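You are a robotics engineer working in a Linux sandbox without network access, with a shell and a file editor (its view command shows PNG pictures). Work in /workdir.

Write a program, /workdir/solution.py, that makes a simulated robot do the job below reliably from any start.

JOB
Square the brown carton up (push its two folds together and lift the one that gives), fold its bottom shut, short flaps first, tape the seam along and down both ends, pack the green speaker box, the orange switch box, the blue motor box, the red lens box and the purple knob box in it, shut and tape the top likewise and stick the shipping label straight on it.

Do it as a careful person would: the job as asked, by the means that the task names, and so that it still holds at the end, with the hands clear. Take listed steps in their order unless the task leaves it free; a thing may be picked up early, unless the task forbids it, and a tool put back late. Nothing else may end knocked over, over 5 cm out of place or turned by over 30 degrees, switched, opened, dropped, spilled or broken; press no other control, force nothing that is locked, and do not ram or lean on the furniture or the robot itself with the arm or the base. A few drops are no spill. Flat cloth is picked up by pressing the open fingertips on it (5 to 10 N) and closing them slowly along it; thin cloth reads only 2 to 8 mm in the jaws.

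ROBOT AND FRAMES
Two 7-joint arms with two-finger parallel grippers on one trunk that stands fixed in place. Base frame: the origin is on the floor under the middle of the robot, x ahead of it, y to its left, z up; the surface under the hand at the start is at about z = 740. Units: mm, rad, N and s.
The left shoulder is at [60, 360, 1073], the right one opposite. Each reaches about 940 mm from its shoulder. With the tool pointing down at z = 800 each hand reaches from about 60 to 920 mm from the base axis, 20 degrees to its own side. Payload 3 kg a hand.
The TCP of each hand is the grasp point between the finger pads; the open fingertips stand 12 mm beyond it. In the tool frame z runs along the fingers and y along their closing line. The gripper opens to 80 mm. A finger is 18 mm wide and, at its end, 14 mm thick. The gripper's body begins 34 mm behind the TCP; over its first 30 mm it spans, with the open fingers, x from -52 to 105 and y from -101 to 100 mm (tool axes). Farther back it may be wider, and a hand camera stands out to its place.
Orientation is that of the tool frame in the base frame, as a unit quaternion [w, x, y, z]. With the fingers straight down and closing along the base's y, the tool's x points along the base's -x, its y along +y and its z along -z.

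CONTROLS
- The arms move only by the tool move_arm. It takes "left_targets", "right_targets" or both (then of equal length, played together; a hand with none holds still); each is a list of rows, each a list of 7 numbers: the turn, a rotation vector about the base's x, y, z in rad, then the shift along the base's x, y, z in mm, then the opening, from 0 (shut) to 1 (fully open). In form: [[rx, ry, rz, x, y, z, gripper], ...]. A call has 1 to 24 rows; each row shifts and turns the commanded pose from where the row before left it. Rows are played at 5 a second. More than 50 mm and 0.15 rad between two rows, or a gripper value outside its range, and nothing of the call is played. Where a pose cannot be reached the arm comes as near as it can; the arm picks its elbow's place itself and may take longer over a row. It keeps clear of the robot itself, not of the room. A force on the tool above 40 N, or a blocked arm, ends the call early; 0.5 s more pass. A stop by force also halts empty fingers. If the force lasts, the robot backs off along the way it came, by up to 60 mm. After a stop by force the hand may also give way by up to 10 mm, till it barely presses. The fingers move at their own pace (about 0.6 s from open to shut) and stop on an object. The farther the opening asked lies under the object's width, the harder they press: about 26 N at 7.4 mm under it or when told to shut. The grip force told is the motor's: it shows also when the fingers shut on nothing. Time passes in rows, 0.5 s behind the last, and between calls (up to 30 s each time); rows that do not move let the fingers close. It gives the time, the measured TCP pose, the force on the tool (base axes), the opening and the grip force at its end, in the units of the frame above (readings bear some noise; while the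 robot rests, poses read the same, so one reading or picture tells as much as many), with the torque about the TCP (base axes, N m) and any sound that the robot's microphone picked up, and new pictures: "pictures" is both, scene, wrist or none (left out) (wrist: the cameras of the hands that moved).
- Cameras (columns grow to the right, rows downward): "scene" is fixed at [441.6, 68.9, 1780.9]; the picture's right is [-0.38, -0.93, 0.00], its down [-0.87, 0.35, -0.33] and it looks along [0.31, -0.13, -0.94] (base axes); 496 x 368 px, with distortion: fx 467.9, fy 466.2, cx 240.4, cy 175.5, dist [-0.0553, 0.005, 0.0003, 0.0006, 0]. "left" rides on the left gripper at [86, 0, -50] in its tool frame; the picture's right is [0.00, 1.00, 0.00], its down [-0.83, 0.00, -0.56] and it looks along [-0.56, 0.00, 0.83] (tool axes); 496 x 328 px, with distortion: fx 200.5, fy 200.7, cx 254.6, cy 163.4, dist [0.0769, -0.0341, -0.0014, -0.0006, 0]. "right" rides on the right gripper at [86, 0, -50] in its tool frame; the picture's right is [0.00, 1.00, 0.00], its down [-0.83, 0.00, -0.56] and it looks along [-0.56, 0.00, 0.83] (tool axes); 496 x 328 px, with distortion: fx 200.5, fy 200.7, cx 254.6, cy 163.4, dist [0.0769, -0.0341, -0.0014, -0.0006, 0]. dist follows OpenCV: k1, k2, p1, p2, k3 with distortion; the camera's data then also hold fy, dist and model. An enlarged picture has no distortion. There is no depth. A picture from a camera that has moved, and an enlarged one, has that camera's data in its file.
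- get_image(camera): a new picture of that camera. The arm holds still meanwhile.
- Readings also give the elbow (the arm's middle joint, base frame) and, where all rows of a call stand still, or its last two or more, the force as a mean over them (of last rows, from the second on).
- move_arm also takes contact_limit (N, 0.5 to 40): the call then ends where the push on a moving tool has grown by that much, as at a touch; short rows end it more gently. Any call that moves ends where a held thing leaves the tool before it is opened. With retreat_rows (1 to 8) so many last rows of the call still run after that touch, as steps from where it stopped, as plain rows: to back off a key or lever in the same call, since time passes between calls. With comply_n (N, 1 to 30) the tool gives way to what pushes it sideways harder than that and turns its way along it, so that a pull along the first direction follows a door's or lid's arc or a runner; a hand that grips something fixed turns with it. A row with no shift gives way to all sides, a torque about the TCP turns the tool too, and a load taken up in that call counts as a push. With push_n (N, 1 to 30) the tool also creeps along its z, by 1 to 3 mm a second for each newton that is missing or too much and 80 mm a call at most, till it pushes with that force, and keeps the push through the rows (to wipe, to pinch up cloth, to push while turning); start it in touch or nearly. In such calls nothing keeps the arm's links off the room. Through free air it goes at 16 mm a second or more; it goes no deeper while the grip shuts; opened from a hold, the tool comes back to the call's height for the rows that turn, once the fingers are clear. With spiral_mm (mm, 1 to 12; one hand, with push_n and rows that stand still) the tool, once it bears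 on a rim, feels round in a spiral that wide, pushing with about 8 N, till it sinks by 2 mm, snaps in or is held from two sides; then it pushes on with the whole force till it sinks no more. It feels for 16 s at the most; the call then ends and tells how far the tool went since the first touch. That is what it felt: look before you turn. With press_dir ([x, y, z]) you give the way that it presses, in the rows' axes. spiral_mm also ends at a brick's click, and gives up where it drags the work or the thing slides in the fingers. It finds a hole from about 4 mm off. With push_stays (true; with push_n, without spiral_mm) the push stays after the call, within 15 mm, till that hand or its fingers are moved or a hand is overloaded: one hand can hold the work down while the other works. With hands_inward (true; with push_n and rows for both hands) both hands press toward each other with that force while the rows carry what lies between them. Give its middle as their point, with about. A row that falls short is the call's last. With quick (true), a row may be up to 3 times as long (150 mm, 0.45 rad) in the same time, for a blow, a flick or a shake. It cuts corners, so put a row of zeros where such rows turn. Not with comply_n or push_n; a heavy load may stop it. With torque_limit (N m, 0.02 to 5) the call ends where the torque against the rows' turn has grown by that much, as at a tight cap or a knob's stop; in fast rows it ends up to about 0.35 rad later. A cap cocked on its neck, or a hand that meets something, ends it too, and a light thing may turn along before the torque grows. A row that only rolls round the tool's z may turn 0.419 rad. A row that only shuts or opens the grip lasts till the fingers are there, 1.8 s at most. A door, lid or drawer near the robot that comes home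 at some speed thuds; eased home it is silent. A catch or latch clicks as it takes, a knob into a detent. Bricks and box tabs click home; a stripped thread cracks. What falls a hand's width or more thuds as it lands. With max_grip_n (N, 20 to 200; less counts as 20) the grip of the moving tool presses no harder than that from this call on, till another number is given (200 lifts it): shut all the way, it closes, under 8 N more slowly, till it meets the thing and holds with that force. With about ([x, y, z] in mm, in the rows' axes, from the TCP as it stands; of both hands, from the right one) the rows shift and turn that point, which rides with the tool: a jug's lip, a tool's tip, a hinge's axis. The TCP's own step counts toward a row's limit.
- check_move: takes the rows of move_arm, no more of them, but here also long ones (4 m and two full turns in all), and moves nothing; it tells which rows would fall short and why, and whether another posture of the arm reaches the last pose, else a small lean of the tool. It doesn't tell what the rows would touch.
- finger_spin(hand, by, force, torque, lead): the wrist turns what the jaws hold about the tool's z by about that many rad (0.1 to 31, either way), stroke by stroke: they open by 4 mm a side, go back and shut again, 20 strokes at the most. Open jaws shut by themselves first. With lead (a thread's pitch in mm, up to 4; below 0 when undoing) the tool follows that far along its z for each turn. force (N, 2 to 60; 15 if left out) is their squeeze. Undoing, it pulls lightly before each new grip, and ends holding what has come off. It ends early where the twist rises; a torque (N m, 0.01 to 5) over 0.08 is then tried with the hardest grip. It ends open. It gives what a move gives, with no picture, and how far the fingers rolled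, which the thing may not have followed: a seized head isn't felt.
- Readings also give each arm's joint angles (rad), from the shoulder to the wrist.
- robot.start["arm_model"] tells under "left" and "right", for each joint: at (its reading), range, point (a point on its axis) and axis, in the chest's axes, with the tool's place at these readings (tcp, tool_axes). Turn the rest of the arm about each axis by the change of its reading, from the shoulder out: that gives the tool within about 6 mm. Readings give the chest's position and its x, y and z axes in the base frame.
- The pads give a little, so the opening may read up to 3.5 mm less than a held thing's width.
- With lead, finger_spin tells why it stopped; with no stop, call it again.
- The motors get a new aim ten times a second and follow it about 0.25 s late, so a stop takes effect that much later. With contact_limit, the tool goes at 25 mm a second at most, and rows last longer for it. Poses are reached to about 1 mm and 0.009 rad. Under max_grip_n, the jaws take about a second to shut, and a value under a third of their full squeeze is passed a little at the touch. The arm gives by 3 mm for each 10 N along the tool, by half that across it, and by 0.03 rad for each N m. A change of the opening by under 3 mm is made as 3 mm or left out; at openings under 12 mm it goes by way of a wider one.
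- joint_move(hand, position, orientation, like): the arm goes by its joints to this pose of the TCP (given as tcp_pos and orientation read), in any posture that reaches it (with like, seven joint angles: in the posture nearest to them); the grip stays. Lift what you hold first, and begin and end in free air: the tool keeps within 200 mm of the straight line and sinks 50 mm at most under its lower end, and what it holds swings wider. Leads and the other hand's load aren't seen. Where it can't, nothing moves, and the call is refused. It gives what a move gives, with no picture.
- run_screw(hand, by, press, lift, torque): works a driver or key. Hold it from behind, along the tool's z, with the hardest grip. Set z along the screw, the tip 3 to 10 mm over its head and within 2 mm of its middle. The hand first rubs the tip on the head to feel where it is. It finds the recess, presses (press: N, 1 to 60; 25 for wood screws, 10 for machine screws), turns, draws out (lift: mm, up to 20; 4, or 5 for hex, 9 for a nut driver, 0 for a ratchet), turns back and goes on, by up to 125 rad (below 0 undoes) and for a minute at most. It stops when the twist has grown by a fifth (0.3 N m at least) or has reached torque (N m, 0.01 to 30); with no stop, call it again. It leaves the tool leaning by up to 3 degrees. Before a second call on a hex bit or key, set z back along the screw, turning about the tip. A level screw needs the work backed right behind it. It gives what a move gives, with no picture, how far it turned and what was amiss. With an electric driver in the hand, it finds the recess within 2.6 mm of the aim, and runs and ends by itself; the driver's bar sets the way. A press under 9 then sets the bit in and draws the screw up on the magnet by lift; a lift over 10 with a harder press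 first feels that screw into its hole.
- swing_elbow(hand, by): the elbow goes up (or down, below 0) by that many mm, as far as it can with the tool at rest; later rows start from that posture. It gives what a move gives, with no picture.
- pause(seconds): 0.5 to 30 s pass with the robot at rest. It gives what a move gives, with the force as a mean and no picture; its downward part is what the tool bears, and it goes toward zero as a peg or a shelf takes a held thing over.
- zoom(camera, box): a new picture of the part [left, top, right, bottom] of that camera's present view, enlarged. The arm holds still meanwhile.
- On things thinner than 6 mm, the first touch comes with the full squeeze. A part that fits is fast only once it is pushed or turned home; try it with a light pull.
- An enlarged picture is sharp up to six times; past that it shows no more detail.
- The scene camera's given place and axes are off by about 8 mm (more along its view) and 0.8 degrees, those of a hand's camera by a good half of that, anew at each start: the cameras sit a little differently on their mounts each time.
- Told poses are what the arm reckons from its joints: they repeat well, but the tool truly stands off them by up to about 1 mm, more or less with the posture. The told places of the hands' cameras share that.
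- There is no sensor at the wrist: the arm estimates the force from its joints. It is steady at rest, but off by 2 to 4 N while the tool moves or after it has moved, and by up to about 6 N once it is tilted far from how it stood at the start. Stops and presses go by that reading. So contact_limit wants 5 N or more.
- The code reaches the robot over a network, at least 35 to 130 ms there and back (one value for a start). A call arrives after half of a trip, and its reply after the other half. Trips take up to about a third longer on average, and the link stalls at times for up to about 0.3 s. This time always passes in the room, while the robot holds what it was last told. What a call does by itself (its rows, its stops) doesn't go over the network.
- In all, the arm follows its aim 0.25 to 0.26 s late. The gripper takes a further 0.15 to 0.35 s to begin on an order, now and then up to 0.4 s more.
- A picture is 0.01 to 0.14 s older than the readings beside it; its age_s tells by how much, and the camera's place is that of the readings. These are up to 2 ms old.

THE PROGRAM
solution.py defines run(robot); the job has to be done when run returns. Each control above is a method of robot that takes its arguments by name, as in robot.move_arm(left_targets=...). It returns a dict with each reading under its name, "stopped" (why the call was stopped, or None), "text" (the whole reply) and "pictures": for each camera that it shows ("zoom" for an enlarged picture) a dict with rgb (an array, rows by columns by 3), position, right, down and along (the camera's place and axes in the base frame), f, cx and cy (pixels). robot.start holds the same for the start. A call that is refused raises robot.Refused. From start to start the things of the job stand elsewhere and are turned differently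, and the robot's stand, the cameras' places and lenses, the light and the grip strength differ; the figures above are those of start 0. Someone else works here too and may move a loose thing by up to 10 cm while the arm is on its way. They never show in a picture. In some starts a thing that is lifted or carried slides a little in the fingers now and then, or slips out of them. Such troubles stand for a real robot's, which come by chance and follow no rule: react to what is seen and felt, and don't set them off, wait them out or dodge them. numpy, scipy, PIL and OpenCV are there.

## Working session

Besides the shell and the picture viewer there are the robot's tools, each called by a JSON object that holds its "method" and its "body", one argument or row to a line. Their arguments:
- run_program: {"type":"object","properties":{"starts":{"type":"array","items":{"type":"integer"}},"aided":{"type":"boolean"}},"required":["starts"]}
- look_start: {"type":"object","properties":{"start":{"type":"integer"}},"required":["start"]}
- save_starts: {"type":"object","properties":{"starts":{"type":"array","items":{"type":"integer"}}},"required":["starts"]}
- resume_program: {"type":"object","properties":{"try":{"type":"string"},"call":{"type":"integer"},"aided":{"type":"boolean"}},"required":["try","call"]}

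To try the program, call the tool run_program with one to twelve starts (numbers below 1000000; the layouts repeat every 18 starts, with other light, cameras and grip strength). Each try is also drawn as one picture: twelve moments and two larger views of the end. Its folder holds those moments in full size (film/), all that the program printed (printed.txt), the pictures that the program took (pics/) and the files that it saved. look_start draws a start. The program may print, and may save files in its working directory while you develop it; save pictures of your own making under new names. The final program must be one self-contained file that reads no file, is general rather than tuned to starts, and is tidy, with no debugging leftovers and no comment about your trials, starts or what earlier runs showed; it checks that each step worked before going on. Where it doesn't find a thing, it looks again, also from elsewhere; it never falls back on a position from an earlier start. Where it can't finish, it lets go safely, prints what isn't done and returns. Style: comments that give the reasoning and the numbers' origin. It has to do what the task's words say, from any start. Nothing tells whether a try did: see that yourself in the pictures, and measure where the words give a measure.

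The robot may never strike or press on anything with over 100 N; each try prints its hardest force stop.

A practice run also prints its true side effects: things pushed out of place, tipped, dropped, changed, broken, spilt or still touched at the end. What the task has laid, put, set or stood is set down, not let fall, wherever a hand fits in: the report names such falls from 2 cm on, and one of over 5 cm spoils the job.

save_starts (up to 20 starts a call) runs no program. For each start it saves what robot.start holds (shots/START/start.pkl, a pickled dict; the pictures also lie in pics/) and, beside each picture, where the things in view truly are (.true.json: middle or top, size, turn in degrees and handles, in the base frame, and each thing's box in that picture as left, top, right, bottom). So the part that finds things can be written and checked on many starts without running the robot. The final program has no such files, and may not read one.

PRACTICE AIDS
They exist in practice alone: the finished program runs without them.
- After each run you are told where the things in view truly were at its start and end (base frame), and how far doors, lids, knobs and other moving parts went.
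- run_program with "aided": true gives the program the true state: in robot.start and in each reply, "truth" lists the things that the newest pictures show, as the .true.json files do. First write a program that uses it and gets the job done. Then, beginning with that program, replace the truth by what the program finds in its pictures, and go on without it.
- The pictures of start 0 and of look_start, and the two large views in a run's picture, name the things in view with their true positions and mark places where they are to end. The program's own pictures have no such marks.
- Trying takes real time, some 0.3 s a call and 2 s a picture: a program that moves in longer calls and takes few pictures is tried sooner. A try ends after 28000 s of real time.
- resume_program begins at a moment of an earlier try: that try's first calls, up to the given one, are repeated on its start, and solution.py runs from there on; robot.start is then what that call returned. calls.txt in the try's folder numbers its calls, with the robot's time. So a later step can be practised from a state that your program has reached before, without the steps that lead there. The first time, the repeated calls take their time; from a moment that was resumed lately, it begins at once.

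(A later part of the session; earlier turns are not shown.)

```bash
cd /workdir; ls; wc -l src/*.py solution.py
```

```text
__pycache__
dev
pics
runs
shots
solution.py
src
start0
tmp
   254 src/a_core.py
   271 src/b_eyes.py
   359 src/c_carton.py
   327 src/d_tape.py
   265 src/e_boxes.py
    93 src/f_label.py
   444 src/g_job.py
    19 src/h_run.py
  2132 solution.py
  4164 total
```

```bash
cd /workdir; cat src/d_tape.py
```

```text
# ---------------------------------------------------------------- the tape gun

# The gun lies on its side plate. In its own frame x runs from the handle's middle to the head,
# y toward the roll's side and z away from the plate. These are its measures in that frame.
GUN_GRASP, GUN_BUTT, GUN_ROLL, GUN_ROLLER = vec(45, 0, 0), vec(-42, 0, 0), vec(130, 25, 0), vec(234, -35, 0)
ROLL_RADIUS, ROLLER_RADIUS = 55.0, 12.5
GUN_LEVEL = TABLE + 29   # the height of its middle as it lies
# The hand leans 26 degrees toward the gun's head: so its body rests on the handle and the gun cannot pivot.
GUN_HOLD = upright(EX, 26)


def disc(centre, radius, heights):
    return vec(*[centre + heading(angle) * radius + EZ * z for angle in range(0, 360, 20) for z in heights])


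HANDLE = block((-58, 69), (-8.5, 8.5), (-16, 16))
HUB, ROLL = disc(GUN_ROLL, 34, (24,)), disc(GUN_ROLL, ROLL_RADIUS, (-24, 24))


def gun_frame(yaw, dip=0, roll=0):
    """The gun's axes: turned to a bearing, its head dipped, and rolled so that its roll goes down."""
    return turn(EZ, yaw) @ turn(EY, dip) @ turn(EX, -roll)


def gun_shape(numbers):
    """The red parts of the lying gun: its handle, and the hub of its roll."""
    return posed([HANDLE + EZ * GUN_LEVEL, HUB + EZ * GUN_LEVEL], *numbers)


def find_gun(view):
    """x, y and yaw of the lying gun, from any two red patches that lie about as far apart as handle and hub."""
    red = blobs(coloured(view, "red"), 60)
    middles = [middle_of(view, blob, GUN_LEVEL + 15) for blob in red]
    guesses = [(*handle[:2], bearing_of(hub - handle) - bearing_of(GUN_ROLL))
               for handle, hub in itertools.permutations(middles, 2) if 90 < np.linalg.norm(hub - handle) < 170]
    return best_fit([view], [filled(view, red)], gun_shape, guesses)


def carrying(point, *angles):
    """The hand's waypoint for the gun's grasp point and its yaw, dip and roll."""
    return point, gun_frame(*angles) @ GUN_HOLD


def gun_grasp(gun, up=0, twist=0):
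    return carrying(level(gun, GUN_LEVEL + up) + heading(gun[2]) * GUN_GRASP[0], gun[2] + twist)


def within_reach(gun):
    """The wrist cannot turn the camera nearer than 16 degrees to straight away from the shoulder.
    Where the gun points further right, the closing jaws swing it by what is missing."""
    grasp = gun_grasp(gun)[0]
    yaw = max(gun[2], bearing_of(grasp - SHOULDER["right"]) + 16)
    return np.r_[(grasp - heading(yaw) * GUN_GRASP[0])[:2], yaw]


def turn_elbow_in(arms):
    """Only in this posture does the right wrist's range span both the gun's place and the seam."""
    arms.home("right")
    arms.one("right", carrying(vec(680, -400, 1050), 100))
    arms.posture("right", *carrying(vec(680, -400, 1050), 60), (1.3, 0.8, -1.45, 2.0, 1.1, 1.3, 0.95))


def take_gun(arms, eyes, gun):
    """Look at the gun once more from above it and grasp it. Gives its place as it lies in the jaws."""
    turn_elbow_in(arms)
    arms.one("right", gun_grasp(within_reach(gun), 220, 12) + (1.0,))
    gun, share = find_gun(eyes.view("right")); say(arms, 'gun', gun, share, gun_truth(), J(arms, 'right'))
    if share < 0.6:
        raise Trouble("the tape gun is not where it was")
    gun = within_reach(gun)
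    arms.one("right", gun_grasp(gun, 120, 8) + (0.6,), gun_grasp(gun, 35))
    if not arms.one("right", gun_grasp(gun), step=5, contact_limit=20, may_stop=True) \
            and arms.position("right")[2] > GUN_LEVEL + 4:
        raise Trouble("the fingers came down on the tape gun")
    arms.set_grip("right", 0); say(arms, 'gun gripped', arms.width('right'), J(arms, 'right'))
    if not 17 < arms.width("right") < 28:   # the handle reads 22 mm
        raise Trouble("the fingers missed the tape gun's handle")
    arms.shift("right", EZ * 35, step=10)
    return gun


def carry_gun(arms, *way):
    """Gently: the gun's weight lies far ahead of the jaws."""
    arms.one("right", *way, step=30, swing=0.1)


def low_way(gun, carton):
    """The grasp point and yaw of the gun on its way from its place to the carton, which it travels low:
    back from beside the label's feeder, then round to the carton's right end."""
    place, (x, y, _) = level(gun) + heading(gun[2]) * GUN_GRASP[0], carton.centre
    return [(place, gun[2]), (vec(x - 35, place[1], 0), 20), (vec(x + 20, y - 425, 0), 60), (vec(x + 40, y - 375, 0), 100)]


def carried_low(gun, carton):
    return [carrying(level(point, GUN_LEVEL + 35), yaw) for point, yaw in low_way(gun, carton)]


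def roll_way(carton):
    """There, over free table, it is rolled on edge; it rises just enough for the roll and the hand."""
    return [carrying(carton.centre + (10, -380, 850), 108, 10, 45), carrying(carton.centre + (25, -365, 900), SEAM, 30, 90)]


def lay_gun_down(arms, gun, carton):
    carry_gun(arms, *carried_low(gun, carton)[::-1])
    arms.one("right", gun_grasp(gun, 1), step=5, contact_limit=15, may_stop=True)
    arms.set_grip("right", 0.6)
    arms.one("right", gun_grasp(gun, 60), gun_grasp(gun, 220, 15))


def lay_strip(arms, eyes, gun, carton):
    """Bring the gun to the carton, tape the right end and the seam to beyond its middle, and come away.
    The tape sticks where the roller presses with 5 N or more. Rolled up the end wall, the gun would twist in
    the jaws, so it is pressed on there three times, for 20 mm each. On the top it rolls, and the tape snaps
    as the gun lifts."""
    def roller(point, dip):
        frame = gun_frame(carton.seam, dip, 90)
        return point - frame @ (GUN_ROLLER - GUN_GRASP), frame @ GUN_HOLD

    # The dips keep the handle so near to level that the press does not lever it out of the jaws,
    # and the blade off the card.
    def wall(depth, gap):
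        return roller(carton.at(-(HALF_LONG + BOARD + ROLLER_RADIUS + gap), 0, SHUT_END - depth + gap * 0.4), 37)

    def seam(along, gap):
        return roller(carton.at(along, 0, SHUT_END + ROLLER_RADIUS + gap), 70)

    def check_grip():
        # The hand's camera sees the hub from 60 mm away: a slide of 3 mm changes a tenth of it.
        now = coloured(eyes.view("right"), "red"); say(arms, 'in hand %.2f' % (np.sum(now & grasped) / np.sum(now | grasped)), piv(arms))
        if np.sum(now & grasped) < 0.8 * np.sum(now | grasped):
            raise Trouble("the tape gun has slid in the fingers")

    def press(pose, where, first, normal):
        # Edge in until the tape is heard to come off the roll, or the card pushes back firmly.
        arms.one("right", pose(where, first + 4), step=8)
        free = arms.force("right") @ normal
        for gap in np.arange(first, -17, -1.5):
            arms.sounds = ""
            arms.one("right", pose(where, gap), step=3)
            if "rip" in arms.sounds or arms.force("right") @ normal - free > 10:
                break
        say(arms, 'press %d %.1f' % (where, gap), free)
        return gap

    grasped = coloured(eyes.view("right"), "red")
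    carry_gun(arms, *carried_low(gun, carton), *roll_way(carton))
    way_back = roll_way(carton)[::-1]
    try:
        check_grip()
        carry_gun(arms, wall(42, 20))
        gap = 2
        for depth in (42, 25, 7):
            gap = press(wall, depth, gap + 3, -carton.along)
            arms.one("right", wall(depth, gap + 10), step=5)
        check_grip()
        arms.one("right", wall(-15, gap + 10), step=10)
        way_back = [seam(-150, 100), wall(-40, 50)] + way_back
        arms.one("right", seam(-104, 7), step=10, swing=0.06)
        gap = press(seam, -104, 2, EZ)
        for along in range(-84, 17, 20):
            arms.one("right", seam(along, gap - 2), step=7); say(arms, along)
        arms.one("right", seam(along, 100), step=20); say(arms, 'lifted', piv(arms))
    finally:
        if arms.holds("right", 15):
            arms.shift("right", EZ * 15)
            carry_gun(arms, *way_back)


# ---------------------------------------------------------------- a tape gun that has fallen

# The ways in which the gun can rest: the height of its handle's middle, its dip and its roll.
# On its plate or plate up, and either way with its butt on the label's feeder; on roll and butt, on roll and roller,
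# on butt and roller.
GUN_RESTS = ((GUN_LEVEL, 0, 0), (GUN_LEVEL, 0, 180), (TABLE + 100, 22, 15), (TABLE + 100, 22, 165),
             (TABLE + 32, -20, 90), (TABLE + 168, 48, 90), (TABLE + 27, -8, -90))


def find_fallen_gun(views):
    """The middle of the gun's handle and its yaw, dip and roll, from its red handle and its roll."""
    reds = [filled(view, blobs(coloured(view, "red"), 60)) for view in views]
    masks = [filled(view, blobs(red | coloured(view, "brown"), 60)) for view, red in zip(views, reds)]

    def shape(numbers):
        return [part @ gun_frame(*numbers[3:]).T + numbers[:3] for part in (HANDLE, ROLL)]

    def cover(numbers):
        # How much of the handle is red and of the roll brown. The plate may hide the roll: it counts less.
        handle, roll = shape(numbers)
        return np.mean([0.7 * share_of(red, view, handle) + 0.3 * share_of(mask, view, roll)
                        for view, red, mask in zip(views, reds, masks)])

    guesses = []
    for view, red in zip(views, reds):
        for blob, (z, dip, roll) in itertools.product(blobs(red), GUN_RESTS):
            (x, y), sides, yaw = cv2.minAreaRect(view.on_level(blob[:, 0], z)[:, :2].astype(np.float32))
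            if 450 < x < 1050 and -900 < y < 50 and 60 < max(sides) < 200:
                guesses += [vec(x, y, z, yaw + 90 * (sides[1] > sides[0]) + back, dip, roll) for back in (0, 180)]
    fits = [fit(views, masks, shape, guess) for guess in sorted(guesses, key=cover)[-6:]]
    return best_of([(numbers, share * cover(numbers)) for numbers, share in fits if TABLE < numbers[2] < TABLE + 250])


def lies_near(fallen, place, mm, deg):
    """Whether the gun lies on its plate within so many mm and degrees of a place (x, y, yaw)."""
    off = Rotation.from_matrix(gun_frame(*fallen[3:]).T @ gun_frame(place[2])).magnitude()
    return np.linalg.norm(level(fallen) - level(place)) < mm and off < np.radians(deg)


def over_gun(arms, point, camera):
    """Bring the open right hand, fingers down, over a point, with the camera toward a bearing from 90 to 380."""
    arms.home("right")
    first, last = arms.aim["right"][0], vec(min(point[0], 800), point[1], 970)
    arms.one("right", *[(first + (last - first) * part, upright(heading(180 + (camera - 180) * part)), 1.0)
                        for part in (0.5, 1)])


def close_on_gun(arms, point, axes, grip, least, most):
    """Go in along the fingers and shut them on a part that is between least and most mm thick."""
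    arms.one("right", (point - axes[:, 2] * 70, axes, grip), (point - axes[:, 2] * 40, axes))
    arms.one("right", (point, axes), step=5, contact_limit=12)
    arms.set_grip("right", 0); say(arms, 'fallen gun gripped', arms.width('right'))
    if not least < arms.width("right") < most:
        raise Trouble("the fingers missed the fallen tape gun")


def retake_gun(arms, fallen, carton):
    """Take the gun that stands with its handle up just as it is held for taping, and carry it back from the carton."""
    point, axes = carrying(fallen[:3] + gun_frame(*fallen[3:]) @ GUN_GRASP, *fallen[3:])
    turn_elbow_in(arms)
    arms.one("right", (level(point - axes[:, 2] * 80, 1070), axes, 0.6))
    close_on_gun(arms, point, axes, 0.6, 17, 28)
    arms.shift("right", EZ * 25, step=10)
    carry_gun(arms, *roll_way(carton)[::-1])


def topple_gun(arms, fallen, place):
    """Take the gun that stands on edge by the top of its roll, carry it to a free place,
    lean it far over toward its plate and let it sink onto that."""
    yaw, dip, _ = fallen[3:]
    frame = gun_frame(*fallen[3:])
    centre, axle = fallen[:3] + frame @ GUN_ROLL, frame[:, 2]
    edge = unit(np.cross(axle, EZ))
    camera = 170 + (bearing_of(edge) - 170) % 180
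    # The gun that stands on its roll leaves room for the hand and its camera only between handle and roller.
    slant = dip - np.clip(dip, -25 if cosd(camera - yaw) < 0 else 10, 15) if frame[2, 1] < 0 else 0
    slanting = turn(heading(yaw + 90), slant)
    axes = slanting @ tool(np.cross(axle, edge), heading(camera))
    grasp = centre - axes[:, 2] * 35 - axle * 2
    over_gun(arms, grasp - axes[:, 2] * 120, camera)
    close_on_gun(arms, grasp, axes, 1.0, 42, 62)
    twist = np.clip(wrap(35 - yaw), 180 - camera, 370 - camera)

    def pose(part, lean, up):
        # Leaning by 48 degrees, the hand's body is still 20 mm over the table and the roll's middle 57 mm.
        new = turn(EZ, twist * part) @ turn(edge, lean - np.degrees(np.arcsin(axle[2]))) @ slanting.T
        return level(centre + (place - centre) * part, TABLE + 57 + up) + new @ (grasp - centre), new @ axes

    arms.shift("right", EZ * 25, step=10)
    carry_gun(arms, *[pose(part, 0, 35) for part in (0, 0.25, 0.5, 0.75, 1)], pose(1, 48, 25))
    arms.one("right", pose(1, 48, 1), step=5, contact_limit=10, may_stop=True)
    arms.set_grip("right", 1.0)
    arms.shift("right", arms.aim["right"][1][:, 2] * -70, step=8)


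def slide_gun(arms, fallen, way, label):
    """Pinch the top of the lying gun's handle and slide it along a way of (grasp point, yaw),
    as far as the wrist turns. So high a pinch keeps the hand's body above the label."""
    frame = gun_frame(*fallen[3:])
    yaw = (fallen[3] + 60) % 360 - 60
    butt_side = 180 * (yaw < 195)

    def clear_of_label(along):
        return min(np.linalg.norm(level(fallen[:3] + frame[:, 0] * along - label)), 110)

    along = max((40, 15, -10, -35), key=clear_of_label)
    point = fallen[:3] + frame @ vec(along, 0, 17 * np.sign(frame[2, 2]))
    over_gun(arms, point, yaw + butt_side)
    close_on_gun(arms, point, upright(heading(yaw + butt_side)), 0.6, 14, 38)
    # The gun first comes back from the feeder and the carton, and then turns.
    way = [(point, aim) for point, aim in way if aim < yaw + 25 and aim + butt_side > 95] or way[-1:]
    way.insert(0, (way[0][0], yaw))
    arms.one("right", *[(level(point, GUN_LEVEL + 17) + heading(aim) * (along - GUN_GRASP[0]),
                         upright(heading(aim + butt_side))) for point, aim in way], step=12, swing=0.06)
    arms.set_grip("right", 0.6)


def turn_gun(arms, fallen, place):
    """Lift the gun that lies plate up by its butt, so that it swings down between the fingers,
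    and lay it down on its plate with its head at a place."""
    yaw, last_yaw, length = fallen[3], 20, GUN_ROLLER[0] + ROLLER_RADIUS - GUN_BUTT[0]
    butt = level(fallen[:3] + heading(yaw) * GUN_BUTT[0], GUN_LEVEL - 4)
    head = butt + heading(yaw) * length

    def pose(part, angle, lean=0, up=0):
        # The hand goes on an arc about the head; the angle is the gun's from plumb.
        ahead = heading(yaw + (last_yaw - yaw) * part)
        height = TABLE + 29 * sind(angle) + length * cosd(angle) + up
        point = level(head + (place - head) * part, height) - ahead * length * sind(angle)
        return point, turn(np.cross(ahead, EZ), lean) @ upright(heading(yaw + (last_yaw + 180 - yaw) * part))

    over_gun(arms, butt, yaw)
    close_on_gun(arms, butt, upright(heading(yaw)), 0.6, 14, 30)
    carry_gun(arms, *[pose(0, angle) for angle in range(80, 29, -10)],
              *[pose(part, 20, 0, 45) for part in (0, 0.25, 0.5, 0.75, 1)]); say(arms, 'hangs', hang(arms))
    # Leaning the hand tips the gun past plumb, against the friction of the pads.
    carry_gun(arms, pose(1, 20, 50, 45)); say(arms, 'leans', hang(arms))
    carry_gun(arms, *[pose(1, angle, np.interp(angle, (45, 80), (50, 0))) for angle in range(20, 91, 5)]); say(arms, 'laid', hang(arms))
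    arms.set_grip("right", 0.6)


def bare_spots(views, carton):
    """How many spots of the seam's right half and of the right end show tape in none of the views.
    Tape is a deeper orange than the card on both sides of it, unless the lamps glare on it:
    it raises (red - blue) / (red + blue) by 0.2 to 0.3, while bare card varies by 0.06."""
    def contrast(view, along, up):
        red, _, blue = np.moveaxis(cv2.blur(view.rgb.astype(np.float32), (3, 3)), 2, 0)
        depth = (red - blue) / (red + blue + 1)
        tape, card = (np.median(sample(depth, view.project(vec(*[carton.at(along, far, up) for far in fars]))))
                      for fars in ((-12, -8, 8, 12), (-55, -45, 45, 55)))
        return tape - card

    on_top = [max(contrast(view, along, SHUT_END) for view in views) for along in range(-100, 11, 10)]
    on_end = [max(contrast(view, -HALF_LONG - BOARD, SHUT_END - down) for view in views if view.hand == "right")
              for down in (10, 30, 50)]
    note_contrast(vec(*on_top, *on_end))
    return sum(found < 0.1 for found in on_top + on_end)
```

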